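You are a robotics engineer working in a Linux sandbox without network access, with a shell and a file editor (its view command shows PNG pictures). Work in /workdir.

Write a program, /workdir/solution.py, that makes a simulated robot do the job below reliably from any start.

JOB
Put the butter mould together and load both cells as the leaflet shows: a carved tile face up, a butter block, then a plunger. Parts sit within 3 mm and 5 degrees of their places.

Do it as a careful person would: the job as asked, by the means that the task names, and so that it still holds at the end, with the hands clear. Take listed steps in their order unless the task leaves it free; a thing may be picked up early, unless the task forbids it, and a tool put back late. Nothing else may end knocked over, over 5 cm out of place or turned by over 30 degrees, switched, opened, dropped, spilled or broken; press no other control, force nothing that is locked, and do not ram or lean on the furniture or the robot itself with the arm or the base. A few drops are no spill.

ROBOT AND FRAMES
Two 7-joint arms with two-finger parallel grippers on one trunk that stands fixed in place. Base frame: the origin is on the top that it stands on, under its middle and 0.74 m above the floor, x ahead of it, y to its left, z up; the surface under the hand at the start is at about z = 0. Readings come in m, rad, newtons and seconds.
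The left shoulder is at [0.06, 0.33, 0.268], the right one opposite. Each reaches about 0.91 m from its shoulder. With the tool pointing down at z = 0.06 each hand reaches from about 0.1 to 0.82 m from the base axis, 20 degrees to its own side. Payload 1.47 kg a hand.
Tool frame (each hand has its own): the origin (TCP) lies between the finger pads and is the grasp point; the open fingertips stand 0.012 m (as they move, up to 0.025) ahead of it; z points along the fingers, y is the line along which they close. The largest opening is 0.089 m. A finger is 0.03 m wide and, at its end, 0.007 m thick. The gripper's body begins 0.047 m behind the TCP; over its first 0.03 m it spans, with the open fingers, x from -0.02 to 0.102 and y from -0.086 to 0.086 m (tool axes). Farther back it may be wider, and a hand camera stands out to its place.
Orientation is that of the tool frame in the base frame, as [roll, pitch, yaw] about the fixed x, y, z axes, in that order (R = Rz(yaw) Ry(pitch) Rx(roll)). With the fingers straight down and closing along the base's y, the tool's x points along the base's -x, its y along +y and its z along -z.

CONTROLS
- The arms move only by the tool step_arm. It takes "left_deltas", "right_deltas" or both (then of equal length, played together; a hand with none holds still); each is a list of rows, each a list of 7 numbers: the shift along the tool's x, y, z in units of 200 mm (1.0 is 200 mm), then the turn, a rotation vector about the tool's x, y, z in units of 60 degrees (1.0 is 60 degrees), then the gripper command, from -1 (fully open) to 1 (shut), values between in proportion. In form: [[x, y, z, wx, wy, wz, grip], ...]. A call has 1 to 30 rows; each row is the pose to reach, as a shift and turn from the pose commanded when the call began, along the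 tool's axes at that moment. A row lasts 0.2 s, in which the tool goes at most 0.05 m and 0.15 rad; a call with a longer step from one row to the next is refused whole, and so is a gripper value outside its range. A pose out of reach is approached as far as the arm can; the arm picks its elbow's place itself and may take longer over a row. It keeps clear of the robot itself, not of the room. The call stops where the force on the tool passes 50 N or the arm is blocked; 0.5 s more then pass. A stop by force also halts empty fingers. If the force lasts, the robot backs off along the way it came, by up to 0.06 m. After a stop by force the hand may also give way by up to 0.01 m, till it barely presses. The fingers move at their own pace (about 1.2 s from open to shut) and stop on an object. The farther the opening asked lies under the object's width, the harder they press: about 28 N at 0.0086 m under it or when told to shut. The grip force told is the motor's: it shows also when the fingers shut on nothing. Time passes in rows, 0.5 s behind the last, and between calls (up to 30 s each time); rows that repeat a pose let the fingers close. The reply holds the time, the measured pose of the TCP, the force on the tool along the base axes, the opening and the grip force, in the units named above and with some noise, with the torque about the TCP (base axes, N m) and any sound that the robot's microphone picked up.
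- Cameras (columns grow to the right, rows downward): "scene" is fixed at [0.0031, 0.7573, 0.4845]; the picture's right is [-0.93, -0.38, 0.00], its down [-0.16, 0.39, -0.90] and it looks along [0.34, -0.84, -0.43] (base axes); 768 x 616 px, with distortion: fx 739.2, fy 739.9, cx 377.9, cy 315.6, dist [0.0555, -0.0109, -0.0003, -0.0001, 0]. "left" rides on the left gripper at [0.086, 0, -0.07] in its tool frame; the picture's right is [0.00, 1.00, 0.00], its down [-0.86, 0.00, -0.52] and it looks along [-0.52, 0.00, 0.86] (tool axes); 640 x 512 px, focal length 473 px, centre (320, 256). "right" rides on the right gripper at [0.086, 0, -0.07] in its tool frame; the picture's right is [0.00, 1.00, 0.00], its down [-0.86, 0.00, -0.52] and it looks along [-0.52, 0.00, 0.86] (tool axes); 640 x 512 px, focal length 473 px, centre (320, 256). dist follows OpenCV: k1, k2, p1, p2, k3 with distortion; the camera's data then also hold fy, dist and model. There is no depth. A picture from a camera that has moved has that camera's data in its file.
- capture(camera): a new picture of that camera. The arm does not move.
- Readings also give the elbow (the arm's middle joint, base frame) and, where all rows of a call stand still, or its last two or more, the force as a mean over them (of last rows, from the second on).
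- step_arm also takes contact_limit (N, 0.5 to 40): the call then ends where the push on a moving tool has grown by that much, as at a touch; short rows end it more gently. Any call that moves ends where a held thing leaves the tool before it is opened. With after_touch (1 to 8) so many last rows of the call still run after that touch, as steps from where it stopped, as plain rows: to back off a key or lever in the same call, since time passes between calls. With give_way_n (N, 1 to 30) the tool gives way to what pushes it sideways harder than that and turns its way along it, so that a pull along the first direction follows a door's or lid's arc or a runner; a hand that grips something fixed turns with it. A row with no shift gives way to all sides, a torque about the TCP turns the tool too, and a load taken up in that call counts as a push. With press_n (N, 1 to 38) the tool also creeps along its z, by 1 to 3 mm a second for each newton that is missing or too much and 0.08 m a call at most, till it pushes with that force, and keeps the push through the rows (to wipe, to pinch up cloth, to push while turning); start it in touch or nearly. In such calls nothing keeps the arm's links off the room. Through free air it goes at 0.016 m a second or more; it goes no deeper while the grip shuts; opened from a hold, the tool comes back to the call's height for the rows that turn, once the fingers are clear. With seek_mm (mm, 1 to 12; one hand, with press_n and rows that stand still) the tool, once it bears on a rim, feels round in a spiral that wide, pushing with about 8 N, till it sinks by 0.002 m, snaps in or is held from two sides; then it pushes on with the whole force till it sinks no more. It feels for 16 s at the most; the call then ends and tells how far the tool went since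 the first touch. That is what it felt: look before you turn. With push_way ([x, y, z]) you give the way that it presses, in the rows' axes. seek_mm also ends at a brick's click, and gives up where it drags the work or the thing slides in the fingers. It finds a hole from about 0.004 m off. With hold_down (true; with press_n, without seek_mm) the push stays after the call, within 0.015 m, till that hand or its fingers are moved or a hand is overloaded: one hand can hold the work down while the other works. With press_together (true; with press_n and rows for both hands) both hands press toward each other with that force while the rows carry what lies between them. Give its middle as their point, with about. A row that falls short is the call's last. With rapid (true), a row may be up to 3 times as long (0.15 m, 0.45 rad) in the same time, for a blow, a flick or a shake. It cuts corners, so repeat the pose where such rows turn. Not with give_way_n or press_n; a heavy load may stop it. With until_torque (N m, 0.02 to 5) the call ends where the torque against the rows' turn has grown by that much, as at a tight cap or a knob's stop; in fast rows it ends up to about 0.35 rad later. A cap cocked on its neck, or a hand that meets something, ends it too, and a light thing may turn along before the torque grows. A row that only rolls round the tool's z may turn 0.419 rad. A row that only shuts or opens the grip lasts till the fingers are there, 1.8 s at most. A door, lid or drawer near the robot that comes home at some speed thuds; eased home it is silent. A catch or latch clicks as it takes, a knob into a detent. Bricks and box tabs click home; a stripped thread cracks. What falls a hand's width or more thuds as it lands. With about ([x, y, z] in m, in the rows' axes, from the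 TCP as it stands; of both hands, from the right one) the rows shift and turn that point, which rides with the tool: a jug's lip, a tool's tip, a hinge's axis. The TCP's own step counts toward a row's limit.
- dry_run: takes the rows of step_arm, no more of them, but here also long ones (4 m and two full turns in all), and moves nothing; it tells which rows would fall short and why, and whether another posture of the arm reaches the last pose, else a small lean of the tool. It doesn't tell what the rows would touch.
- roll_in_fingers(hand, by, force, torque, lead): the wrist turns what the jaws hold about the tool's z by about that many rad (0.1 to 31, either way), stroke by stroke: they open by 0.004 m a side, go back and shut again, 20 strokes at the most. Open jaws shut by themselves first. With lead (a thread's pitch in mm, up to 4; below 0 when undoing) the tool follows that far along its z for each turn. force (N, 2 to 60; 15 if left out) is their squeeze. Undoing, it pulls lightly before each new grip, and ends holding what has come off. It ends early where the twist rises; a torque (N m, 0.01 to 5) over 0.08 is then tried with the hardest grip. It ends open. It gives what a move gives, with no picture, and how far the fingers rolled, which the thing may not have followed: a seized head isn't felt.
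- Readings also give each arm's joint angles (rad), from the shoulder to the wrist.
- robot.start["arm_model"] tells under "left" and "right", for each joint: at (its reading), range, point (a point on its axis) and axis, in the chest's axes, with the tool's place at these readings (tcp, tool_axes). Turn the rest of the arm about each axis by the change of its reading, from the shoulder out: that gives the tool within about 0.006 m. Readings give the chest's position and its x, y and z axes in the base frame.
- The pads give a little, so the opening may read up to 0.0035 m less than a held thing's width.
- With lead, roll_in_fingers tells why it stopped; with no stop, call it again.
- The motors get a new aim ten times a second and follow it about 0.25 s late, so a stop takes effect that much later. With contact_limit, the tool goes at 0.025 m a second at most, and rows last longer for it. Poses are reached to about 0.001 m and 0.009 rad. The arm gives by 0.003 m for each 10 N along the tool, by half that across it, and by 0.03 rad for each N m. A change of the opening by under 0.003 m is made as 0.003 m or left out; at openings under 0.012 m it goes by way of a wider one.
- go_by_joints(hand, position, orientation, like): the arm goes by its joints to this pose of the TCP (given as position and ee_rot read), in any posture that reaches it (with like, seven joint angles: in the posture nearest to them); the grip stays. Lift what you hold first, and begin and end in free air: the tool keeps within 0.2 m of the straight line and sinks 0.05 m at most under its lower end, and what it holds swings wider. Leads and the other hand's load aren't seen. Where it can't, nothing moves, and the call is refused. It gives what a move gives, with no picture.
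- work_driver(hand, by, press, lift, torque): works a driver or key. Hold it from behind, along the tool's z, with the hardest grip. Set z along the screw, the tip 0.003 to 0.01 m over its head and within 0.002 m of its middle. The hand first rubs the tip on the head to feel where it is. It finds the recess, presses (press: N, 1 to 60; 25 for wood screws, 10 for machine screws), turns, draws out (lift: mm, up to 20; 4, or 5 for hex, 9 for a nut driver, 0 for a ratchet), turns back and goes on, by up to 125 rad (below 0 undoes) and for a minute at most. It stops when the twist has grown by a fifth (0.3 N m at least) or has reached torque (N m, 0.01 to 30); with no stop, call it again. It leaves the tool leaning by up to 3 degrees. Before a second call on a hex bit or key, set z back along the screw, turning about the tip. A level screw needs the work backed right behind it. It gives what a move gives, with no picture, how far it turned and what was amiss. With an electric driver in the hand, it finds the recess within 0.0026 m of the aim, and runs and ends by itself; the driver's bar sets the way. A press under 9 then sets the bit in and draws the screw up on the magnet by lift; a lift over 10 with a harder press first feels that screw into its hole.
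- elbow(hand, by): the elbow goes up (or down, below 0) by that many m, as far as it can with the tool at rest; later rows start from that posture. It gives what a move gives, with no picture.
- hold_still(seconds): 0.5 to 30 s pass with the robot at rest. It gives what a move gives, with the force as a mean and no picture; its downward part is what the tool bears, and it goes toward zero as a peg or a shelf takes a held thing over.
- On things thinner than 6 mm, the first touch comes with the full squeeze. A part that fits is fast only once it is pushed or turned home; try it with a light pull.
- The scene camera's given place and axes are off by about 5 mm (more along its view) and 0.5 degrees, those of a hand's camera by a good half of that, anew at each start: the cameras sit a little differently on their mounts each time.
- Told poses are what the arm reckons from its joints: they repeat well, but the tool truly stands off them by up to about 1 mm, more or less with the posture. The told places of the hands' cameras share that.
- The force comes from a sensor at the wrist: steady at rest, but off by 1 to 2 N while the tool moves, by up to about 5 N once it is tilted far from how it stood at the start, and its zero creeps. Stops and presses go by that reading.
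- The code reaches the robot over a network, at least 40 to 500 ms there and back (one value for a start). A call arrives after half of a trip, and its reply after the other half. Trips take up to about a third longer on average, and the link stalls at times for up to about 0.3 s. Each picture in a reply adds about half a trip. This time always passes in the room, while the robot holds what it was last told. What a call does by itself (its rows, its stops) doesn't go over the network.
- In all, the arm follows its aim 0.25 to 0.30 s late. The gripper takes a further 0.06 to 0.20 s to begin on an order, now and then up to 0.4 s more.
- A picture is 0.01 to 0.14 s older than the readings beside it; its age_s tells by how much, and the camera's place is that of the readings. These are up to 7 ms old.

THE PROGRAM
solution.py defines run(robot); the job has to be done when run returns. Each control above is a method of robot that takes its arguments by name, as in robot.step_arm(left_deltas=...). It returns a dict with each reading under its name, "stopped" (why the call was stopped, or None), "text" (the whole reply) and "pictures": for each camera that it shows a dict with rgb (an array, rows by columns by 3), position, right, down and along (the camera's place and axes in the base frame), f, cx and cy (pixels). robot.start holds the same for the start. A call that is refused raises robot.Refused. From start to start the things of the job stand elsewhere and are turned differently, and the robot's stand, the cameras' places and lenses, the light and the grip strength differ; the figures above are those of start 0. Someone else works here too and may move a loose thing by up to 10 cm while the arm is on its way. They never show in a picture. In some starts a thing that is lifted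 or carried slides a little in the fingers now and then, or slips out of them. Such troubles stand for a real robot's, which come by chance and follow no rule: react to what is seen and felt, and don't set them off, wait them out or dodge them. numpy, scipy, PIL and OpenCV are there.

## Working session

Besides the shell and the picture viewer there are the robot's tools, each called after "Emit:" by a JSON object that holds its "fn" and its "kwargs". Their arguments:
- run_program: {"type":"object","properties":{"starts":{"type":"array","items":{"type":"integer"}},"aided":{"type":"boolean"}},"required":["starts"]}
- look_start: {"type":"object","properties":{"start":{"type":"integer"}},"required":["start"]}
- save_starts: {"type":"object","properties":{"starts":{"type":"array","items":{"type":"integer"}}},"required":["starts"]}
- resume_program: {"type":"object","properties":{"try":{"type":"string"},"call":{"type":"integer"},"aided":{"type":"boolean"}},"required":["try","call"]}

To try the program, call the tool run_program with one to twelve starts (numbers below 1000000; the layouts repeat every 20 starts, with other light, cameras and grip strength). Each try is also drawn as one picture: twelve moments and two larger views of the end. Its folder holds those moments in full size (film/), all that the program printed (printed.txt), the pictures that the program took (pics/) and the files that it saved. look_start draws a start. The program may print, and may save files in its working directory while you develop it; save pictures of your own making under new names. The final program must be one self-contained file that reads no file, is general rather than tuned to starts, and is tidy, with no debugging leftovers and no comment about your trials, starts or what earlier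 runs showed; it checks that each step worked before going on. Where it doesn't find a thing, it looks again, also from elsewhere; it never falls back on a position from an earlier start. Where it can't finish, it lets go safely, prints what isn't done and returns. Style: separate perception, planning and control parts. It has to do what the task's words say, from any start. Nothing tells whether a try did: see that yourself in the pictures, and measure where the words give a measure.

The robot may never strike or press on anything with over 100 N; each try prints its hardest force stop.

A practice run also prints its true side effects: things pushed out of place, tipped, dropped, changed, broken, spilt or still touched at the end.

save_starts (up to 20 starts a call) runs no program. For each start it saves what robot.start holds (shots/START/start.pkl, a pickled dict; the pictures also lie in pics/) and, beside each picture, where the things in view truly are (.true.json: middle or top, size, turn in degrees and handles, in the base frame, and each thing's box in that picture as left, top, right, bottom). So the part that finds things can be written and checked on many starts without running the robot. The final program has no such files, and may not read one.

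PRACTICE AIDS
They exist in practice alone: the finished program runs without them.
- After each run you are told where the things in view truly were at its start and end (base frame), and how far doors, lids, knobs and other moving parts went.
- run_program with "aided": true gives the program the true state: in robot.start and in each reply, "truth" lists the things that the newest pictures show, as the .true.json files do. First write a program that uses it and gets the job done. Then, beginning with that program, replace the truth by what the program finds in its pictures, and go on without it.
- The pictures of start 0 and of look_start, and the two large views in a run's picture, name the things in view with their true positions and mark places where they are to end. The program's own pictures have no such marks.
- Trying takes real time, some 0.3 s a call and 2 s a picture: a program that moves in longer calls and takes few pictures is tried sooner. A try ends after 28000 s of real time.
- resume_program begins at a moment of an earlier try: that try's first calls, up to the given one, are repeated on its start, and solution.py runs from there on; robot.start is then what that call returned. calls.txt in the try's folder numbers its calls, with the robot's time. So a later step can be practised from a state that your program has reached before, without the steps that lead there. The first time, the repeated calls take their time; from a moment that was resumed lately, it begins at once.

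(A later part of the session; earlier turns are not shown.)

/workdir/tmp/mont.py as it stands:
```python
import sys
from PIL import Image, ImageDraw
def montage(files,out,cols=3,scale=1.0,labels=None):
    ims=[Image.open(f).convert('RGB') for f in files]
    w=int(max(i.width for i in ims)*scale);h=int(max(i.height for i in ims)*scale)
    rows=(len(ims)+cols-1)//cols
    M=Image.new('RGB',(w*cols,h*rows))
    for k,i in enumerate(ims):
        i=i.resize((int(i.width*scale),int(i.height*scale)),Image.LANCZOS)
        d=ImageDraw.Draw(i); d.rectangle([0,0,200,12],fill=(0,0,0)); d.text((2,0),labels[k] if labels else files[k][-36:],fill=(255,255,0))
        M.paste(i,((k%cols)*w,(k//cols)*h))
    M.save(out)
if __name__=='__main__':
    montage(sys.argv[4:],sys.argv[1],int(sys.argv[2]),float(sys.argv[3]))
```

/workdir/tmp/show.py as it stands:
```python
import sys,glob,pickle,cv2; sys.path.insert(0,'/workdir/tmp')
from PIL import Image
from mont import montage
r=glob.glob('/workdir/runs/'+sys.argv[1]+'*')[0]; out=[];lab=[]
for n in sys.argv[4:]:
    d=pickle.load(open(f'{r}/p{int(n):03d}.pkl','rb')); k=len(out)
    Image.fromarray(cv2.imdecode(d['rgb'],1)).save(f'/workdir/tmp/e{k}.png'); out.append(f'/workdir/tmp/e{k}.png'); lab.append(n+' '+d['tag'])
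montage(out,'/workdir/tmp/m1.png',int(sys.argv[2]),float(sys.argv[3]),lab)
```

Emit:
{"fn": "run_program", "kwargs": {"starts": [235,220,221,222,223,224,226,227,228,229,232,233]}}

```text
start 235: the program ran to its end; ended at 699 s after 377 calls; force stops 0; side effects: none; picture: runs/032_start235/film.png
truly, at the start (base frame, m): mould base middle [0.406, -0.079, 0.015], turned -87.0 degrees; long mould wall middle [0.452, 0.255, 0.042], turned -82.0 degrees; long mould wall middle [0.402, 0.249, 0.042], turned 98.0 degrees; cross board middle [0.31, 0.226, 0.041], turned -82.0 degrees; cross board middle [0.316, 0.177, 0.041], turned -82.0 degrees; cross board middle [0.323, 0.127, 0.041], turned -82.0 degrees; mould yoke middle [0.302, 0.341, 0.022], turned -82.0 degrees; mould yoke middle [0.309, 0.287, 0.022], turned -82.0 degrees; carved tile middle [0.413, -0.292, 0.012], turned -84.0 degrees; butter block middle [0.416, -0.387, 0.024], turned -91.0 degrees; butter plunger middle [0.419, -0.482, 0.03], turned -88.0 degrees; carved tile middle [0.203, -0.426, 0.008], turned -165.0 degrees; butter block middle [0.294, -0.38, 0.024], turned 6.0 degrees; butter plunger middle [0.309, -0.486, 0.03], turned -83.0 degrees; wall tray middle [0.368, 0.244, 0.006], turned -82.0 degrees; print tray middle [0.361, -0.389, 0.006], turned -88.0 degrees
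truly, at the end (base frame, m): mould base middle [0.406, -0.079, 0.015], turned -87.0 degrees; long mould wall middle [0.371, -0.081, 0.058], turned -87.0 degrees; long mould wall middle [0.441, -0.078, 0.058], turned 93.0 degrees; cross board middle [0.402, -0.013, 0.067], turned 93.0 degrees; cross board middle [0.409, -0.145, 0.067], turned 93.0 degrees; cross board middle [0.406, -0.079, 0.067], turned -87.0 degrees; mould yoke middle [0.401, 0.008, 0.086], turned 93.0 degrees; mould yoke middle [0.41, -0.166, 0.086], turned 93.0 degrees; carved tile middle [0.408, -0.112, 0.034], turned -87.0 degrees; butter plunger middle [0.406, -0.11, 0.108], turned 3.0 degrees; carved tile middle [0.405, -0.046, 0.034], turned -88.0 degrees; butter plunger middle [0.404, -0.046, 0.108], turned 3.0 degrees; yellow t-shirt middle [0.31, 0.552, 0.022], its own corners (two of the hem, then the upper outer ends) [[0.333, 0.501, 0.003], [0.304, 0.556, 0.002], [0.372, 0.584, 0.001], [0.195, 0.508, 0.002]], the middle of its top edge [0.275, 0.597, 0.002], 22% lying open; print tray middle [0.361, -0.389, 0.006], turned -88.0 degrees; wall tray middle [0.367, 0.244, 0.006], turned -82.0 degrees
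Trying again: the carved tile is not where it was seen
The mould is put together and both cells are loaded.
pictures 81 real 1638

start 220: the program ran to its end; ended at 646 s after 377 calls; force stops 0; side effects: none; picture: runs/032_start220/film.png
truly, at the start (base frame, m): mould base middle [0.394, -0.105, 0.015], turned 12.0 degrees; long mould wall middle [0.403, 0.256, 0.042], turned -68.0 degrees; long mould wall middle [0.357, 0.237, 0.042], turned 112.0 degrees; cross board middle [0.272, 0.192, 0.041], turned -68.0 degrees; cross board middle [0.291, 0.146, 0.041], turned -68.0 degrees; cross board middle [0.31, 0.1, 0.041], turned -68.0 degrees; mould yoke middle [0.237, 0.302, 0.022], turned -68.0 degrees; mould yoke middle [0.257, 0.251, 0.022], turned -68.0 degrees; carved tile middle [0.418, -0.284, 0.012], turned -88.0 degrees; butter block middle [0.415, -0.379, 0.024], turned -95.0 degrees; butter plunger middle [0.412, -0.474, 0.03], turned -92.0 degrees; carved tile middle [0.308, -0.28, 0.012], turned -97.0 degrees; butter block middle [0.267, -0.382, 0.024], turned 76.0 degrees; butter plunger middle [0.302, -0.47, 0.03], turned -87.0 degrees; mould leaflet middle [0.658, -0.083, 0.133], turned -88.0 degrees; print tray middle [0.359, -0.377, 0.006], turned -92.0 degrees
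truly, at the end (base frame, m): mould base middle [0.393, -0.105, 0.015], turned 12.0 degrees; long mould wall middle [0.385, -0.071, 0.058], turned -168.0 degrees; long mould wall middle [0.399, -0.14, 0.058], turned 12.0 degrees; cross board middle [0.458, -0.093, 0.067], turned 12.0 degrees; cross board middle [0.328, -0.12, 0.067], turned 12.0 degrees; cross board middle [0.393, -0.106, 0.067], turned 12.0 degrees; mould yoke middle [0.477, -0.088, 0.086], turned -168.0 degrees; mould yoke middle [0.306, -0.123, 0.086], turned 12.0 degrees; carved tile middle [0.361, -0.112, 0.034], turned -168.0 degrees; butter plunger middle [0.361, -0.112, 0.108], turned -78.0 degrees; carved tile middle [0.425, -0.099, 0.034], turned -168.0 degrees; butter plunger middle [0.424, -0.099, 0.108], turned -78.0 degrees; yellow t-shirt middle [0.31, 0.552, 0.022], its own corners (two of the hem, then the upper outer ends) [[0.333, 0.501, 0.003], [0.304, 0.556, 0.002], [0.372, 0.584, 0.001], [0.195, 0.508, 0.002]], the middle of its top edge [0.275, 0.597, 0.002], 22% lying open; print tray middle [0.359, -0.377, 0.006], turned -92.0 degrees; wall tray middle [0.324, 0.224, 0.006], turned -68.0 degrees
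The mould is put together and both cells are loaded.
pictures 75 real 1621

start 221: the program ran to its end; ended at 615 s after 338 calls; force stops 0; side effects: none; picture: runs/032_start221/film.png
truly, at the start (base frame, m): mould base middle [0.328, 0.044, 0.015], turned 14.0 degrees; long mould wall middle [0.382, 0.35, 0.042], turned -79.0 degrees; long mould wall middle [0.333, 0.341, 0.042], turned 101.0 degrees; cross board middle [0.242, 0.313, 0.041], turned -79.0 degrees; cross board middle [0.251, 0.264, 0.041], turned -79.0 degrees; cross board middle [0.26, 0.215, 0.041], turned -79.0 degrees; mould yoke middle [0.228, 0.428, 0.022], turned -79.0 degrees; mould yoke middle [0.238, 0.374, 0.022], turned -79.0 degrees; carved tile middle [0.359, -0.193, 0.012], turned -89.0 degrees; butter block middle [0.354, -0.288, 0.024], turned -96.0 degrees; butter plunger middle [0.348, -0.383, 0.03], turned -93.0 degrees; carved tile middle [0.219, -0.176, 0.012], turned 146.0 degrees; butter block middle [0.214, -0.298, 0.024], turned -130.0 degrees; butter plunger middle [0.238, -0.376, 0.03], turned -88.0 degrees; wall tray middle [0.299, 0.334, 0.006], turned -79.0 degrees; mould leaflet middle [0.64, 0.059, 0.133], turned -93.0 degrees
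truly, at the end (base frame, m): mould base middle [0.328, 0.044, 0.015], turned 14.0 degrees; long mould wall middle [0.319, 0.078, 0.058], turned -166.0 degrees; long mould wall middle [0.336, 0.009, 0.058], turned 14.0 degrees; cross board middle [0.392, 0.058, 0.067], turned -166.0 degrees; cross board middle [0.264, 0.027, 0.067], turned -166.0 degrees; cross board middle [0.328, 0.043, 0.067], turned 14.0 degrees; mould yoke middle [0.413, 0.064, 0.086], turned -166.0 degrees; mould yoke middle [0.243, 0.022, 0.086], turned -167.0 degrees; carved tile middle [0.297, 0.037, 0.034], turned 14.0 degrees; butter plunger middle [0.295, 0.035, 0.108], turned 104.0 degrees; carved tile middle [0.36, 0.052, 0.034], turned 104.0 degrees; butter plunger middle [0.361, 0.05, 0.108], turned -76.0 degrees; yellow t-shirt middle [0.26, 0.652, 0.022], its own corners (two of the hem, then the upper outer ends) [[0.283, 0.601, 0.003], [0.254, 0.656, 0.002], [0.322, 0.684, 0.001], [0.145, 0.608, 0.002]], the middle of its top edge [0.225, 0.697, 0.002], 22% lying open; wall tray middle [0.299, 0.334, 0.006], turned -79.0 degrees; print tray middle [0.299, -0.285, 0.006], turned -93.0 degrees
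The mould is put together and both cells are loaded.
pictures 71 real 1489

start 222: the program ran to its end; ended at 662 s after 387 calls; force stops 0; side effects: none; picture: runs/032_start222/film.png
truly, at the start (base frame, m): mould base middle [0.368, -0.063, 0.015], turned -18.0 degrees; long mould wall middle [0.443, 0.229, 0.042], turned -89.0 degrees; long mould wall middle [0.393, 0.229, 0.042], turned 91.0 degrees; cross board middle [0.298, 0.218, 0.041], turned -89.0 degrees; cross board middle [0.299, 0.168, 0.041], turned -89.0 degrees; cross board middle [0.299, 0.118, 0.041], turned -89.0 degrees; mould yoke middle [0.305, 0.333, 0.022], turned -89.0 degrees; mould yoke middle [0.305, 0.278, 0.022], turned -89.0 degrees; carved tile middle [0.415, -0.28, 0.012], turned -85.0 degrees; butter block middle [0.418, -0.375, 0.024], turned -92.0 degrees; butter plunger middle [0.42, -0.47, 0.03], turned -89.0 degrees; carved tile middle [0.305, -0.282, 0.012], turned -94.0 degrees; butter block middle [0.308, -0.377, 0.024], turned -85.0 degrees; butter plunger middle [0.31, -0.472, 0.03], turned -84.0 degrees; wall tray middle [0.358, 0.228, 0.006], turned -89.0 degrees; print tray middle [0.363, -0.376, 0.006], turned -89.0 degrees
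truly, at the end (base frame, m): mould base middle [0.368, -0.063, 0.015], turned -18.0 degrees; long mould wall middle [0.358, -0.097, 0.058], turned -18.0 degrees; long mould wall middle [0.379, -0.03, 0.058], turned 162.0 degrees; cross board middle [0.306, -0.043, 0.067], turned 163.0 degrees; cross board middle [0.432, -0.082, 0.067], turned 162.0 degrees; cross board middle [0.369, -0.063, 0.067], turned -18.0 degrees; mould yoke middle [0.285, -0.036, 0.086], turned 163.0 degrees; mould yoke middle [0.452, -0.089, 0.086], turned 163.0 degrees; carved tile middle [0.401, -0.072, 0.034], turned -18.0 degrees; butter plunger middle [0.398, -0.073, 0.108], turned 72.0 degrees; carved tile middle [0.338, -0.052, 0.034], turned -18.0 degrees; butter plunger middle [0.335, -0.053, 0.108], turned 74.0 degrees; yellow t-shirt middle [0.31, 0.552, 0.022], its own corners (two of the hem, then the upper outer ends) [[0.333, 0.501, 0.003], [0.304, 0.556, 0.002], [0.372, 0.584, 0.001], [0.195, 0.508, 0.002]], the middle of its top edge [0.275, 0.597, 0.002], 22% lying open; print tray middle [0.363, -0.376, 0.006], turned -89.0 degrees; wall tray middle [0.358, 0.228, 0.006], turned -89.0 degrees
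LOST carved tile [ 416. -279.  102.] 42.1 82.0
Trying again: the carved tile slipped out of the fingers
LOST butter block [ 417. -374.  134.] 46.4 451.6
Trying again: the butter block slipped out of the fingers
The mould is put together and both cells are loaded.
pictures 84 real 1558

start 223: the program ran to its end; ended at 1006 s after 561 calls; force stops 0; side effects: none; picture: runs/032_start223/film.png
truly, at the start (base frame, m): mould base middle [0.33, -0.08, 0.015], turned -164.0 degrees; long mould wall middle [0.44, 0.211, 0.042], turned -86.0 degrees; long mould wall middle [0.39, 0.207, 0.042], turned 94.0 degrees; cross board middle [0.296, 0.19, 0.041], turned -86.0 degrees; cross board middle [0.3, 0.14, 0.041], turned -86.0 degrees; cross board middle [0.304, 0.09, 0.041], turned -86.0 degrees; mould yoke middle [0.295, 0.305, 0.022], turned -86.0 degrees; mould yoke middle [0.3, 0.25, 0.022], turned -86.0 degrees; carved tile middle [0.401, -0.292, 0.012], turned -80.0 degrees; butter block middle [0.411, -0.387, 0.024], turned -87.0 degrees; butter plunger middle [0.421, -0.481, 0.03], turned -84.0 degrees; carved tile middle [0.292, -0.304, 0.012], turned -89.0 degrees; butter block middle [0.302, -0.399, 0.024], turned -80.0 degrees; butter plunger middle [0.312, -0.493, 0.03], turned -79.0 degrees; print tray middle [0.356, -0.393, 0.006], turned -84.0 degrees; wall tray middle [0.355, 0.205, 0.006], turned -86.0 degrees
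truly, at the end (base frame, m): mould base middle [0.331, -0.08, 0.015], turned -164.0 degrees; long mould wall middle [0.322, -0.046, 0.058], turned -164.0 degrees; long mould wall middle [0.34, -0.113, 0.058], turned 16.0 degrees; cross board middle [0.394, -0.061, 0.067], turned -164.0 degrees; cross board middle [0.267, -0.097, 0.067], turned 16.0 degrees; cross board middle [0.331, -0.079, 0.067], turned 16.0 degrees; mould yoke middle [0.416, -0.056, 0.086], turned -164.0 degrees; mould yoke middle [0.248, -0.103, 0.086], turned -164.0 degrees; carved tile middle [0.299, -0.088, 0.034], turned -165.0 degrees; butter plunger middle [0.301, -0.088, 0.108], turned -74.0 degrees; carved tile middle [0.363, -0.071, 0.034], turned -74.0 degrees; butter plunger middle [0.364, -0.07, 0.108], turned -74.0 degrees; print tray middle [0.356, -0.393, 0.006], turned -84.0 degrees; wall tray middle [0.355, 0.205, 0.006], turned -86.0 degrees
Trying again: the yoke does not go in
Trying again: the plunger is not where it was seen
The mould is put together and both cells are loaded.
pictures 110 real 2407

start 224: the program ran to its end; ended at 745 s after 436 calls; force stops 0; side effects: none; picture: runs/032_start224/film.png
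truly, at the start (base frame, m): mould base middle [0.356, -0.052, 0.015], turned -12.0 degrees; long mould wall middle [0.404, 0.271, 0.042], turned -84.0 degrees; long mould wall middle [0.354, 0.266, 0.042], turned 96.0 degrees; cross board middle [0.261, 0.246, 0.041], turned -84.0 degrees; cross board middle [0.266, 0.196, 0.041], turned -84.0 degrees; cross board middle [0.272, 0.146, 0.041], turned -84.0 degrees; mould yoke middle [0.256, 0.361, 0.022], turned -84.0 degrees; mould yoke middle [0.262, 0.306, 0.022], turned -84.0 degrees; carved tile middle [0.36, -0.292, 0.012], turned -86.0 degrees; butter block middle [0.36, -0.387, 0.024], turned -93.0 degrees; butter plunger middle [0.36, -0.482, 0.03], turned -90.0 degrees; carved tile middle [0.25, -0.292, 0.012], turned -95.0 degrees; butter block middle [0.25, -0.387, 0.024], turned -86.0 degrees; butter plunger middle [0.25, -0.482, 0.03], turned -85.0 degrees; wall tray middle [0.319, 0.262, 0.006], turned -84.0 degrees; mould leaflet middle [0.651, -0.133, 0.133], turned -89.0 degrees
truly, at the end (base frame, m): mould base middle [0.356, -0.052, 0.015], turned -12.0 degrees; long mould wall middle [0.348, -0.087, 0.058], turned -12.0 degrees; long mould wall middle [0.364, -0.018, 0.058], turned 168.0 degrees; cross board middle [0.292, -0.039, 0.067], turned 168.0 degrees; cross board middle [0.421, -0.067, 0.067], turned 168.0 degrees; cross board middle [0.356, -0.053, 0.067], turned -12.0 degrees; mould yoke middle [0.271, -0.034, 0.086], turned 167.0 degrees; mould yoke middle [0.441, -0.07, 0.086], turned 168.0 degrees; carved tile middle [0.389, -0.061, 0.034], turned -13.0 degrees; butter plunger middle [0.388, -0.06, 0.108], turned 78.0 degrees; carved tile middle [0.324, -0.046, 0.034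], turned 77.0 degrees; butter plunger middle [0.324, -0.046, 0.108], turned 78.0 degrees; yellow t-shirt middle [0.26, 0.552, 0.022], its own corners (two of the hem, then the upper outer ends) [[0.283, 0.501, 0.003], [0.254, 0.556, 0.002], [0.322, 0.584, 0.001], [0.145, 0.508, 0.002]], the middle of its top edge [0.225, 0.597, 0.002], 22% lying open; print tray middle [0.305, -0.387, 0.006], turned -90.0 degrees; wall tray middle [0.319, 0.262, 0.006], turned -84.0 degrees
Trying again: the butter block is not where it was seen
The mould is put together and both cells are loaded.
pictures 82 real 1817

start 226: the program ran to its end; ended at 721 s after 433 calls; force stops 0; side effects: none; picture: runs/032_start226/film.png
truly, at the start (base frame, m): mould base middle [0.323, 0.037, 0.015], turned -76.0 degrees; long mould wall middle [0.417, 0.357, 0.042], turned -92.0 degrees; long mould wall middle [0.367, 0.359, 0.042], turned 88.0 degrees; cross board middle [0.272, 0.352, 0.041], turned -92.0 degrees; cross board middle [0.271, 0.302, 0.041], turned -92.0 degrees; cross board middle [0.269, 0.252, 0.041], turned -92.0 degrees; mould yoke middle [0.284, 0.466, 0.022], turned -92.0 degrees; mould yoke middle [0.282, 0.411, 0.022], turned -92.0 degrees; carved tile middle [0.41, -0.193, 0.012], turned -85.0 degrees; butter block middle [0.412, -0.288, 0.024], turned -92.0 degrees; butter plunger middle [0.414, -0.383, 0.03], turned -89.0 degrees; carved tile middle [0.3, -0.195, 0.012], turned -94.0 degrees; butter block middle [0.262, -0.285, 0.024], turned 5.0 degrees; butter plunger middle [0.304, -0.385, 0.03], turned -84.0 degrees; mould leaflet middle [0.667, 0.006, 0.133], turned -95.0 degrees; print tray middle [0.357, -0.289, 0.006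], turned -89.0 degrees
truly, at the end (base frame, m): mould base middle [0.323, 0.038, 0.015], turned -76.0 degrees; long mould wall middle [0.289, 0.028, 0.058], turned -76.0 degrees; long mould wall middle [0.356, 0.045, 0.058], turned 104.0 degrees; cross board middle [0.307, 0.101, 0.067], turned 104.0 degrees; cross board middle [0.339, -0.027, 0.067], turned 104.0 degrees; cross board middle [0.323, 0.037, 0.067], turned 104.0 degrees; mould yoke middle [0.301, 0.122, 0.086], turned 104.0 degrees; mould yoke middle [0.343, -0.048, 0.086], turned 103.0 degrees; carved tile middle [0.314, 0.069, 0.034], turned -77.0 degrees; butter plunger middle [0.314, 0.069, 0.108], turned 14.0 degrees; carved tile middle [0.33, 0.006, 0.034], turned -75.0 degrees; butter plunger middle [0.331, 0.004, 0.108], turned 13.0 degrees; wall tray middle [0.332, 0.36, 0.006], turned -92.0 degrees; yellow t-shirt middle [0.31, 0.652, 0.022], its own corners (two of the hem, then the upper outer ends) [[0.333, 0.601, 0.003], [0.304, 0.656, 0.002], [0.372, 0.684, 0.001], [0.195, 0.608, 0.002]], the middle of its top edge [0.275, 0.697, 0.002], 22% lying open; print tray middle [0.357, -0.289, 0.006], turned -89.0 degrees
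LOST long wall [417. 356. 150.] 3.1 215.2
Trying again: the long wall slipped out of the fingers
The mould is put together and both cells are loaded.
pictures 84 real 1754

start 227: the program ran to its end; ended at 1798 s after 972 calls; force stops 0; side effects: none; picture: runs/032_start227/film.png
truly, at the start (base frame, m): mould base middle [0.266, -0.041, 0.015], turned -163.0 degrees; long mould wall middle [0.368, 0.321, 0.042], turned -73.0 degrees; long mould wall middle [0.321, 0.307, 0.042], turned 107.0 degrees; cross board middle [0.233, 0.269, 0.041], turned -73.0 degrees; cross board middle [0.247, 0.221, 0.041], turned -73.0 degrees; cross board middle [0.262, 0.174, 0.041], turned -73.0 degrees; mould yoke middle [0.207, 0.382, 0.022], turned -73.0 degrees; mould yoke middle [0.223, 0.329, 0.022], turned -73.0 degrees; carved tile middle [0.343, -0.234, 0.012], turned -81.0 degrees; butter block middle [0.351, -0.329, 0.024], turned -88.0 degrees; butter plunger middle [0.36, -0.423, 0.03], turned -85.0 degrees; carved tile middle [0.232, -0.264, 0.012], turned -104.0 degrees; butter block middle [0.236, -0.361, 0.024], turned 26.0 degrees; butter plunger middle [0.25, -0.433, 0.03], turned -80.0 degrees; print tray middle [0.296, -0.334, 0.006], turned -85.0 degrees; mould leaflet middle [0.626, 0.055, 0.133], turned -94.0 degrees
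truly, at the end (base frame, m): mould base middle [0.266, -0.041, 0.015], turned -163.0 degrees; long mould wall middle [0.255, -0.008, 0.058], turned -163.0 degrees; long mould wall middle [0.276, -0.076, 0.058], turned 17.0 degrees; cross board middle [0.329, -0.023, 0.067], turned -163.0 degrees; cross board middle [0.203, -0.062, 0.067], turned 17.0 degrees; cross board middle [0.266, -0.042, 0.067], turned 17.0 degrees; mould yoke middle [0.35, -0.017, 0.086], turned -163.0 degrees; mould yoke middle [0.183, -0.067, 0.086], turned -163.0 degrees; carved tile middle [0.234, -0.052, 0.034], turned 17.0 degrees; butter block middle [0.234, -0.051, 0.062], turned 16.0 degrees; butter plunger middle [0.299, -0.033, 0.108], turned -73.0 degrees; carved tile middle [0.298, -0.032, 0.034], turned -163.0 degrees; butter block middle [0.299, -0.032, 0.062], turned 15.0 degrees; butter plunger middle [0.233, -0.052, 0.108], turned 107.0 degrees; yellow t-shirt middle [0.26, 0.602, 0.022], its own corners (two of the hem, then the upper outer ends) [[0.283, 0.551, 0.003], [0.254, 0.606, 0.002], [0.322, 0.634, 0.001], [0.145, 0.558, 0.002]], the middle of its top edge [0.225, 0.647, 0.002], 22% lying open; print tray middle [0.296, -0.334, 0.006], turned -85.0 degrees
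Trying again: the yoke does not go in
Trying again: the yoke does not go in
Trying again: the yoke does not go in
Trying again: the yoke does not go in
Trying again: the yoke does not go in
The mould is put together and both cells are loaded.
pictures 173 real 4262

start 228: the program ran to its end; ended at 787 s after 388 calls; force stops 0; side effects: none; picture: runs/032_start228/film.png
truly, at the start (base frame, m): mould base middle [0.377, 0.034, 0.015], turned -35.0 degrees; long mould wall middle [0.445, 0.34, 0.042], turned -90.0 degrees; long mould wall middle [0.395, 0.34, 0.042], turned 90.0 degrees; cross board middle [0.3, 0.33, 0.041], turned -90.0 degrees; cross board middle [0.3, 0.28, 0.041], turned -90.0 degrees; cross board middle [0.3, 0.23, 0.041], turned -90.0 degrees; mould yoke middle [0.308, 0.445, 0.022], turned -90.0 degrees; mould yoke middle [0.308, 0.39, 0.022], turned -90.0 degrees; carved tile middle [0.405, -0.188, 0.012], turned -89.0 degrees; butter block middle [0.4, -0.283, 0.024], turned -96.0 degrees; butter plunger middle [0.395, -0.378, 0.03], turned -93.0 degrees; carved tile middle [0.295, -0.183, 0.012], turned -98.0 degrees; butter block middle [0.29, -0.278, 0.024], turned -89.0 degrees; butter plunger middle [0.286, -0.372, 0.03], turned -88.0 degrees; print tray middle [0.345, -0.28, 0.006], turned -93.0 degrees; wall tray middle [0.36, 0.34, 0.006], turned -90.0 degrees
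truly, at the end (base frame, m): mould base middle [0.377, 0.034, 0.015], turned -35.0 degrees; long mould wall middle [0.356, 0.005, 0.058], turned -35.0 degrees; long mould wall middle [0.397, 0.063, 0.058], turned 145.0 degrees; cross board middle [0.323, 0.071, 0.067], turned 145.0 degrees; cross board middle [0.43, -0.005, 0.067], turned 145.0 degrees; cross board middle [0.376, 0.033, 0.067], turned 145.0 degrees; mould yoke middle [0.306, 0.084, 0.086], turned 145.0 degrees; mould yoke middle [0.447, -0.016, 0.086], turned 145.0 degrees; carved tile middle [0.35, 0.051, 0.034], turned -35.0 degrees; butter plunger middle [0.403, 0.015, 0.108], turned 55.0 degrees; carved tile middle [0.404, 0.014, 0.034], turned -36.0 degrees; butter plunger middle [0.349, 0.053, 0.108], turned 55.0 degrees; yellow t-shirt middle [0.31, 0.652, 0.022], its own corners (two of the hem, then the upper outer ends) [[0.333, 0.601, 0.003], [0.304, 0.656, 0.002], [0.372, 0.684, 0.001], [0.195, 0.608, 0.002]], the middle of its top edge [0.275, 0.697, 0.002], 22% lying open; wall tray middle [0.359, 0.34, 0.006], turned -90.0 degrees; print tray middle [0.345, -0.28, 0.006], turned -93.0 degrees
Trying again: the carved tile is not where it was seen
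The mould is put together and both cells are loaded.
pictures 79 real 1842

start 229: the program ran to its end; ended at 781 s after 504 calls; force stops 0; side effects: none; picture: runs/032_start229/film.png
truly, at the start (base frame, m): mould base middle [0.322, 0.031, 0.015], turned 91.0 degrees; long mould wall middle [0.366, 0.347, 0.042], turned -84.0 degrees; long mould wall middle [0.316, 0.342, 0.042], turned 96.0 degrees; cross board middle [0.223, 0.321, 0.041], turned -84.0 degrees; cross board middle [0.228, 0.272, 0.041], turned -84.0 degrees; cross board middle [0.234, 0.222, 0.041], turned -84.0 degrees; mould yoke middle [0.218, 0.436, 0.022], turned -84.0 degrees; mould yoke middle [0.224, 0.382, 0.022], turned -84.0 degrees; carved tile middle [0.365, -0.185, 0.012], turned -86.0 degrees; butter block middle [0.365, -0.28, 0.024], turned -93.0 degrees; butter plunger middle [0.365, -0.375, 0.03], turned -90.0 degrees; carved tile middle [0.259, -0.225, 0.012], turned -97.0 degrees; butter block middle [0.155, -0.247, 0.02], turned -173.0 degrees; butter plunger middle [0.255, -0.375, 0.03], turned -85.0 degrees; mould leaflet middle [0.581, 0.136, 0.133], turned -90.0 degrees; wall tray middle [0.281, 0.338, 0.006], turned -84.0 degrees
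truly, at the end (base frame, m): mould base middle [0.322, 0.031, 0.015], turned 91.0 degrees; long mould wall middle [0.287, 0.03, 0.058], turned -89.0 degrees; long mould wall middle [0.357, 0.031, 0.058], turned 92.0 degrees; cross board middle [0.32, 0.097, 0.067], turned 91.0 degrees; cross board middle [0.323, -0.036, 0.067], turned 91.0 degrees; cross board middle [0.321, 0.031, 0.067], turned 91.0 degrees; mould yoke middle [0.319, 0.118, 0.086], turned 91.0 degrees; mould yoke middle [0.324, -0.056, 0.086], turned 92.0 degrees; carved tile middle [0.323, -0.002, 0.034], turned -89.0 degrees; butter plunger middle [0.322, -0.001, 0.108], turned -88.0 degrees; carved tile middle [0.322, 0.064, 0.034], turned -89.0 degrees; butter plunger middle [0.32, 0.065, 0.108], turned 2.0 degrees; yellow t-shirt middle [0.26, 0.652, 0.022], its own corners (two of the hem, then the upper outer ends) [[0.283, 0.601, 0.003], [0.254, 0.656, 0.002], [0.322, 0.684, 0.001], [0.145, 0.608, 0.002]], the middle of its top edge [0.225, 0.697, 0.002], 22% lying open; wall tray middle [0.281, 0.338, 0.006], turned -84.0 degrees; print tray middle [0.31, -0.28, 0.006], turned -90.0 degrees
Trying again: the yoke does not go in
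Trying again: the plunger is not where it was seen
The mould is put together and both cells are loaded.
pictures 99 real 1877

start 232: the program ran to its end; ended at 861 s after 413 calls; force stops 0; side effects: none; picture: runs/032_start232/film.png
truly, at the start (base frame, m): mould base middle [0.36, -0.079, 0.015], turned -87.0 degrees; long mould wall middle [0.371, 0.24, 0.042], turned -88.0 degrees; long mould wall middle [0.321, 0.239, 0.042], turned 92.0 degrees; cross board middle [0.226, 0.226, 0.041], turned -88.0 degrees; cross board middle [0.228, 0.176, 0.041], turned -88.0 degrees; cross board middle [0.23, 0.126, 0.041], turned -88.0 degrees; mould yoke middle [0.23, 0.341, 0.022], turned -88.0 degrees; mould yoke middle [0.232, 0.286, 0.022], turned -88.0 degrees; carved tile middle [0.354, -0.292, 0.012], turned -83.0 degrees; butter block middle [0.359, -0.387, 0.024], turned -90.0 degrees; butter plunger middle [0.365, -0.482, 0.03], turned -87.0 degrees; carved tile middle [0.244, -0.298, 0.012], turned -92.0 degrees; butter block middle [0.249, -0.393, 0.024], turned -83.0 degrees; butter plunger middle [0.255, -0.488, 0.03], turned -82.0 degrees; mould leaflet middle [0.603, 0.043, 0.133], turned -89.0 degrees; print tray middle [0.304, -0.39, 0.006], turned -87.0 degrees
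truly, at the end (base frame, m): mould base middle [0.358, -0.079, 0.015], turned -87.0 degrees; long mould wall middle [0.393, -0.078, 0.058], turned 93.0 degrees; long mould wall middle [0.323, -0.082, 0.058], turned -87.0 degrees; cross board middle [0.355, -0.014, 0.067], turned 93.0 degrees; cross board middle [0.361, -0.147, 0.067], turned -87.0 degrees; cross board middle [0.358, -0.08, 0.067], turned -87.0 degrees; mould yoke middle [0.353, 0.007, 0.086], turned 93.0 degrees; mould yoke middle [0.362, -0.167, 0.086], turned 93.0 degrees; carved tile middle [0.361, -0.112, 0.034], turned -88.0 degrees; butter plunger middle [0.361, -0.113, 0.108], turned 3.0 degrees; carved tile middle [0.358, -0.046, 0.034], turned 2.0 degrees; butter plunger middle [0.357, -0.047, 0.108], turned 3.0 degrees; print tray middle [0.304, -0.39, 0.006], turned -87.0 degrees; wall tray middle [0.286, 0.237, 0.006], turned -88.0 degrees
The mould is put together and both cells are loaded.
pictures 82 real 1984

start 233: the program ran to its end; ended at 744 s after 436 calls; force stops 0; side effects: none; picture: runs/032_start233/film.png
truly, at the start (base frame, m): mould base middle [0.363, -0.074, 0.015], turned 46.0 degrees; long mould wall middle [0.419, 0.266, 0.042], turned -80.0 degrees; long mould wall middle [0.369, 0.257, 0.042], turned 100.0 degrees; cross board middle [0.277, 0.231, 0.041], turned -80.0 degrees; cross board middle [0.286, 0.182, 0.041], turned -80.0 degrees; cross board middle [0.294, 0.133, 0.041], turned -80.0 degrees; mould yoke middle [0.266, 0.346, 0.022], turned -80.0 degrees; mould yoke middle [0.275, 0.292, 0.022], turned -80.0 degrees; carved tile middle [0.397, -0.294, 0.012], turned -83.0 degrees; butter block middle [0.402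, -0.389, 0.024], turned -90.0 degrees; butter plunger middle [0.406, -0.484, 0.03], turned -87.0 degrees; carved tile middle [0.287, -0.3, 0.012], turned -92.0 degrees; butter block middle [0.292, -0.394, 0.024], turned -83.0 degrees; butter plunger middle [0.297, -0.489, 0.03], turned -82.0 degrees; mould leaflet middle [0.645, -0.099, 0.133], turned -89.0 degrees; wall tray middle [0.335, 0.251, 0.006], turned -80.0 degrees
truly, at the end (base frame, m): mould base middle [0.363, -0.074, 0.015], turned 46.0 degrees; long mould wall middle [0.338, -0.049, 0.058], turned -134.0 degrees; long mould wall middle [0.389, -0.098, 0.058], turned 46.0 degrees; cross board middle [0.41, -0.027, 0.067], turned -134.0 degrees; cross board middle [0.318, -0.122, 0.067], turned 46.0 degrees; cross board middle [0.364, -0.074, 0.067], turned 46.0 degrees; mould yoke middle [0.424, -0.011, 0.086], turned -134.0 degrees; mould yoke middle [0.304, -0.135, 0.086], turned -134.0 degrees; carved tile middle [0.386, -0.05, 0.034], turned -134.0 degrees; butter plunger middle [0.342, -0.097, 0.108], turned -44.0 degrees; carved tile middle [0.34, -0.096, 0.034], turned -44.0 degrees; butter plunger middle [0.386, -0.049, 0.108], turned -44.0 degrees; yellow t-shirt middle [0.31, 0.552, 0.022], its own corners (two of the hem, then the upper outer ends) [[0.333, 0.501, 0.003], [0.304, 0.556, 0.002], [0.372, 0.584, 0.001], [0.195, 0.508, 0.002]], the middle of its top edge [0.275, 0.597, 0.002], 22% lying open; print tray middle [0.347, -0.392, 0.006], turned -87.0 degrees; wall tray middle [0.335, 0.251, 0.006], turned -80.0 degrees
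Trying again: the carved tile is not where it was seen
short left [279. 293. 144.] [ 5.13 -1.46  3.16 -0.    0.    0.01] [0.045, -0.716, 0.086, 2.887, 0.098, 1.068, 0.213]
The mould is put together and both cells are loaded.
pictures 90 real 1831
```

```bash
cd /workdir; cp -r src tmp/src_v3; for s in 223 227 229; do echo == $s; grep -v "^   \(fallen?\|stopped\|check\)" runs/032_start$s/log.txt | cut -c1-150 | awk '/^yoke/{c++} c>=1' | grep -v "^loose" | awk '/^butter/{exit} {print}' | grep "down to\|^yoke\|Trying" | head -30; done
```

```text
== 223
yoke left at 462.4 picture 53 cost 0.6 lean 0 wrist 203 r 253 width 16 True
   down to [-0.13 -0.59  9.05 -0.08  0.07 -0.22] [-0.6 -0.2 -0.3] [0.0, -0.07, 0.0]
   down to [-0.5  -0.56  4.7  -0.08  0.06  0.1 ] [-1.6 -0.3  0.8] [-0.04, -0.06, -0.01]
yoke left at 516.7 picture 60 cost 0.9 lean 6 wrist 191 r 236 width 16 True
   down to [ 0.8  -0.17  7.25 -0.1  -0.49 -0.12] [-1.6  0.3  2.3] [-0.06, -0.1, -0.03]
   down to [ 0.69 -0.6   7.1  -0.12 -0.12 -0.05] [-2.3  0.   3. ] [-0.11, -0.09, -0.06]
   down to [ 0.13 -1.16  7.09 -0.14  0.03 -0.2 ] [-1.4 -0.3  1.8] [-0.03, 0.0, -0.04]
   down to [ 0.83 -0.66  7.89 -0.15 -0.04 -0.03] [-1.6 -0.1  2.9] [-0.02, -0.03, -0.01]
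   down to [ 0.81 -0.39  7.38 -0.05  0.01 -0.22] [-1.2 -0.5  2.2] [0.08, 0.0, 0.02]
   down to [ 0.49 -0.53  6.2  -0.06 -0.02 -0.1 ] [-0.7 -0.6 -0.4] [0.04, 0.0, -0.02]
   down to [ 0.98 -0.64  7.82 -0.06 -0.02 -0.21] [-1.8 -0.7  2.8] [0.12, -0.06, 0.01]
   down to [ 0.92 -0.46 19.5  -0.18 -0.07  0.23] [-1.8 -0.5 -0.8] [0.04, -0.05, 0.05]
   down to [-0.19  0.69  9.79 -0.26 -0.02 -0.05] [-0.8  0.1  0.6] [-0.05, -0.08, -0.01]
   down to [ 1.45 -1.02  7.09 -0.15 -0.41 -0.1 ] [-1.8 -0.4  2.3] [-0.05, -0.1, -0.03]
   down to [ 0.04 -0.04  5.94 -0.02  0.11 -0.05] [-0.3  0.2 -0.4] [-0.03, -0.05, 0.0]
Trying again: the yoke does not go in
yoke left at 671.6 picture 77 cost 0.8 lean 0 wrist 191 r 236 width 16 True
   down to [ 1.43 -1.26  8.31 -0.1  -0.09 -0.26] [-2.   0.8  2.7] [-0.11, -0.05, -0.03]
   down to [ 0.67 -1.34  6.21 -0.1   0.01 -0.07] [-3.   0.9  2.7] [0.01, -0.04, -0.01]
   down to [ 0.39 -0.86  7.57 -0.09  0.21  0.02] [-2.6  0.   0.8] [0.18, 0.03, 0.07]
   down to [ 0.43 -1.1   7.83  0.03 -0.06  0.18] [-2.4  0.1  0.4] [0.01, 0.03, 0.09]
   down to [ 0.63 -0.89  6.5   0.05 -0.12  0.19] [-2.1 -0.4  2.3] [-0.06, -0.06, -0.04]
   down to [-0.19 -0.64  5.12  0.06  0.12 -0.08] [-0.8 -0.3 -0.7] [0.02, -0.01, 0.0]
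== 227
yoke left at 356.0 picture 44 cost 1.9 lean 18 wrist 197 r 164 width 16 True
   down to [ 0.96 -0.56  8.36 -0.06  0.05 -0.2 ] [-0.4 -0.3  0.1] [0.03, -0.04, -0.03]
   down to [ 0.23 -0.13  8.27 -0.06  0.1  -0.2 ] [ 0.2 -0.7 -0.1] [0.07, 0.01, -0.01]
   down to [ 0.03 -0.14 18.81 -0.14 -0.19  0.02] [-0.3 -0.4  0.1] [0.1, -0.05, -0.04]
   down to [ 0.04 -0.47 26.03  0.41  0.31  0.19] [-0.1 -0.4 -0.2] [0.04, -0.02, -0.02]
   down to [-0.1   0.13  8.23  0.14  0.19 -0.22] [-0.1 -0.5  0.1] [0.04, -0.03, -0.02]
   down to [ 0.22  0.01  8.33  0.14 -0.08  0.09] [-0.3  0.1 -0.1] [0.06, -0.01, -0.02]
   down to [-0.07  0.23  8.19  0.14 -0.09 -0.02] [-0.3 -0.2 -0.2] [0.02, -0.03, -0.03]
   down to [-0.02  0.74 19.79  0.14 -0.14  0.02] [-0.1 -0.4 -0.2] [0.04, -0.01, -0.02]
   down to [ 0.07 -0.47 26.27 -0.04  0.28  0.02] [-0.8 -0.7  0.3] [0.09, 0.01, 0.0]
   down to [ 0.01 -0.34  8.5   0.52  0.07  0.11] [ 0.  -0.2 -0.2] [0.01, 0.0, 0.0]
   down to [-0.81 -0.16  7.94 -0.04  0.07  0.19] [-0.3  0.  -0.2] [0.08, 0.02, -0.01]
Trying again: the yoke does not go in
yoke left at 538.2 picture 61 cost 1.9 lean 18 wrist 197 r 163 width 16 True
   down to [ 0.24  0.54  7.06 -0.32  0.23  0.02] [-0.3 -0.6 -0.3] [0.1, 0.03, 0.0]
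   down to [-0.01 -0.22  7.17  0.23 -0.13  0.06] [ 0.  -0.4 -0.5] [0.09, 0.03, -0.01]
   down to [-0.57 -0.44  7.65 -0.11  0.29  0.1 ] [-0.3  0.1 -0.2] [0.13, -0.01, -0.02]
   down to [ 0.54 -0.29 26.25  0.   -0.2  -0.03] [-0.2 -0.5 -0.2] [0.06, -0.02, -0.03]
   down to [ 0.09  0.02  7.86 -0.05 -0.02 -0.17] [-0.2 -0.6 -0.1] [0.09, -0.03, -0.02]
   down to [-0.49  0.32  7.33  0.28  0.05  0.13] [-0.9 -0.3 -0.3] [0.12, -0.04, -0.04]
   down to [ 0.73  0.59 19.89  0.28  0.08  0.12] [-0.2 -0.4 -0.1] [0.07, -0.04, -0.04]
   down to [ 0.99 -0.01 20.16 -0.12  0.03  0.13] [-0.4 -0.5 -0.2] [0.04, -0.05, -0.04]
   down to [-0.03 -0.84 25.28  0.05 -0.12 -0.15] [-0.4 -0.6 -0.3] [0.05, 0.0, -0.01]
   down to [ 0.03 -0.14  6.61 -0.12  0.16 -0.1 ] [-0.2 -0.6 -0.2] [0.09, -0.01, -0.03]
   down to [-0.16  0.1   7.52 -0.12  0.12 -0.01] [-0.8  0.1 -0.6] [0.06, -0.05, -0.02]
Trying again: the yoke does not go in
yoke left at 745.5 picture 78 cost 1.9 lean 18 wrist 197 r 164 width 16 True
   down to [-0.11  0.19  8.01 -0.08  0.19 -0.01] [-0.2 -0.1  0.1] [0.04, -0.02, -0.02]
   down to [-0.43 -0.68  6.83  0.21 -0.11  0.07] [-0.2 -0.5 -0.3] [0.09, -0.02, -0.02]
   down to [ 0.51  0.19 20.54  0.24 -0.35 -0.01] [ 0.  -0.6 -0.1] [0.05, -0.01, -0.02]
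== 229
yoke left at 314.1 picture 45 cost 1.8 lean 18 wrist 169 r 171 width 16 True
   down to [-0.72  0.26 18.    0.08  0.03 -0.1 ] [ 0.6 -0.2 -0.4] [0.03, 0.05, 0.01]
   down to [-0.34  0.11 16.04 -0.22 -0.24  0.04] [ 0.6 -0.2 -0.4] [0.05, 0.04, 0.02]
   down to [-0.74 -0.09 17.7   0.16  0.21 -0.  ] [ 0.7  0.  -0.1] [0.05, 0.05, 0.01]
   down to [-0.16 -0.15 16.98 -0.24 -0.07  0.08] [ 0.6 -0.1 -0.3] [0.04, 0.05, 0.01]
   down to [ 0.37  0.26 17.27 -0.14 -0.06 -0.02] [ 0.5 -0.2 -0.3] [0.03, 0.05, 0.01]
   down to [ 0.44  0.32 17.02  0.4  -0.11  0.03] [ 1.1 -0.3 -0.6] [0.04, 0.01, 0.0]
   down to [-0.7   0.55 16.65  0.03 -0.01 -0.25] [ 0.8  0.  -0.3] [0.03, 0.05, 0.0]
   down to [ 0.03  0.18 18.59  0.13 -0.02 -0.2 ] [ 0.7 -0.1  0.1] [0.06, 0.1, 0.02]
   down to [-0.75 -1.34 19.33 -0.09  0.4   0.11] [ 0.7 -0.2  0.1] [0.06, 0.1, 0.02]
   down to [-0.38  0.19 19.01  0.32  0.07  0.06] [ 0.5 -0.3 -0.2] [0.05, 0.07, 0.02]
   down to [-0.45  0.35 18.38  0.21  0.04  0.01] [ 0.6 -1.5 -0.8] [0.01, 0.04, 0.06]
Trying again: the yoke does not go in
yoke left at 462.6 picture 62 cost 1.8 lean 18 wrist 169 r 170 width 16 True
   down to [ 0.21  0.67 18.35 -0.1   0.17  0.05] [ 0.1 -0.2  0.5] [0.06, 0.03, 0.03]
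   down to [ 0.48  0.06 17.38 -0.05  0.21  0.01] [ 0.3 -0.3 -0.2] [0.06, 0.01, 0.02]
   down to [ 0.03  0.13 17.59  0.15  0.04  0.03] [ 0.3 -0.3 -0.3] [0.05, 0.03, 0.02]
   down to [-0.53  0.42 17.14  0.12  0.15 -0.33] [ 0.6 -0.1 -0.2] [0.05, 0.03, 0.01]
   down to [-0.26  0.15 17.04 -0.02  0.13  0.29] [ 0.4 -0.4 -0.2] [0.06, 0.05, 0.03]
   down to [-0.19 -0.18  5.48 -0.03 -0.06 -0.12] [ 0.9 -0.6 -0.2] [0.07, 0.0, 0.02]
yoke left at 550.1 picture 71 cost 1.4 lean 12 wrist 153 r 190 width 16 True
   down to [ 0.01  0.4   5.61  0.2  -0.06  0.04] [ 1.4 -0.3  0. ] [0.04, -0.05, 0.02]
```

```bash
cd /workdir && grep -v "^   \(fallen?\|check\)" runs/032_start229/log.txt | cut -c1-170 | awk '/^yoke/{c++} c>=1' | grep -v "^loose" | sed 's/: the force on the tool changed by as much as was asked; the comman*//' | head -42; python3 tmp/show.py 032_start229 2 1.2 48 49 66 70
```

```text
yoke left at 314.1 picture 45 cost 1.8 lean 18 wrist 169 r 171 width 16 True
   hover [-0.84 -0.89 -0.41  0.    0.    0.09] [0.96] 72
   down [-0.03  0.03  0.12 -0.    0.    0.01] [0.96] 72
   shut 15.9 21.0 [ 0.3  0.1 -0.2] [-0.59  0.31  0.25  0.16 -0.1   0.2 ] [-0.115, -0.431, -0.161, 2.983, -0.145, 0.904, -0.038]
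   held tight [ 0.3  -0.26  0.65 -0.01 -0.03  0.07] 0.88 0.79 49 *
   base [ 0.11 -0.06  0.54  0.    0.    0.17] 0.73 214
   wall [-0.09  0.05  0.02 -0.02 -0.   -0.04] 0.99 69
   wall [ 0.16 -0.03 -0.    0.03 -0.    0.03] 0.25 59
   settled 0 0.82
   stopped: stopped in row 5 (left hand) [317.1 -54.5 138.5] [ 0.6 -0.2 -0.4] 15.9
   down to [-0.72  0.26 18.    0.08  0.03 -0.1 ] [ 0.6 -0.2 -0.4] [0.03, 0.05, 0.01]
   held tight [ 1.16 -0.02  0.28 -0.01 -0.13  0.09] 1.0 1.0 50 *
   held wide  [ 1.56 -0.05 -0.07 -0.02  0.01  0.11] 1.0 1.0 50 
   base [ 0.15 -0.15  0.25 -0.   -0.   -0.25] 0.72 217
   wall [-0.04  0.08 -0.03 -0.13 -0.    0.04] 0.98 71
   wall [ 0.32 -0.03 -0.    0.02 -0.    0.01] 0.25 59
   settled 0 0.53
   stopped: stopped in row 5 (left hand) [317.9 -54.4 137.1] [ 0.6 -0.2 -0.4] 15.9
   down to [-0.34  0.11 16.04 -0.22 -0.24  0.04] [ 0.6 -0.2 -0.4] [0.05, 0.04, 0.02]
   held tight [-0.47  0.02  0.78  0.    0.19 -0.01] 0.78 0.77 50 
   held wide  [ 0.22 -0.03 -0.49 -0.    1.33  0.06] 0.98 0.99 50 *
   base [-0.09 -0.07 -0.11  0.    0.   -0.  ] 0.69 213
   wall [ 0.01 -0.02 -0.02  0.   -0.   -0.02] 0.97 71
   wall [ 0.37 -0.1  -0.01  0.1  -0.   -0.01] 0.21 63
   settled 0 0.68
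   stopped: stopped in row 5 (left hand) [316.7 -53.9 138. ] [ 0.7  0.  -0.1] 15.9
   down to [-0.74 -0.09 17.7   0.16  0.21 -0.  ] [ 0.7  0.  -0.1] [0.05, 0.05, 0.01]
   held tight [-0.02 -0.01 -0.04 -0.01  0.11 -0.05] 0.98 0.98 50 *
   held wide  [ 0.08 -0.02 -0.18 -0.02  0.25 -0.05] 0.98 0.98 50 
   base [ 0.03 -0.08  0.04  0.01 -0.    0.04] 0.68 207
   wall [-0.05  0.05  0.   -0.08 -0.   -0.04] 0.94 70
   wall [ 0.42  0.06  0.01 -0.11  0.   -0.02] 0.25 59
   settled 1 0.98
   stopped: stopped in row 5 (left hand) [317.6 -54.9 137.3] [ 0.6 -0.1 -0.3] 15.9
   down to [-0.16 -0.15 16.98 -0.24 -0.07  0.08] [ 0.6 -0.1 -0.3] [0.04, 0.05, 0.01]
   held tight [-0.48  0.02  0.46 -0.    0.3  -0.  ] 0.86 0.92 50 
   held wide  [-0.05 -0.01 -0.24 -0.01  0.96  0.04] 1.0 1.0 50 *
   base [ 0.07  0.09 -0.06 -0.    0.    0.01] 0.68 212
   wall [-0.03 -0.01 -0.   -0.06 -0.   -0.03] 0.97 71
   wall [ 0.45  0.13  0.02 -0.19 -0.    0.09] 0.26 63
   settled 2 0.33
   stopped: stopped in row 5 (left hand) [317.9 -54.4 137.2] [ 0.5 -0.2 -0.3] 15.9
```

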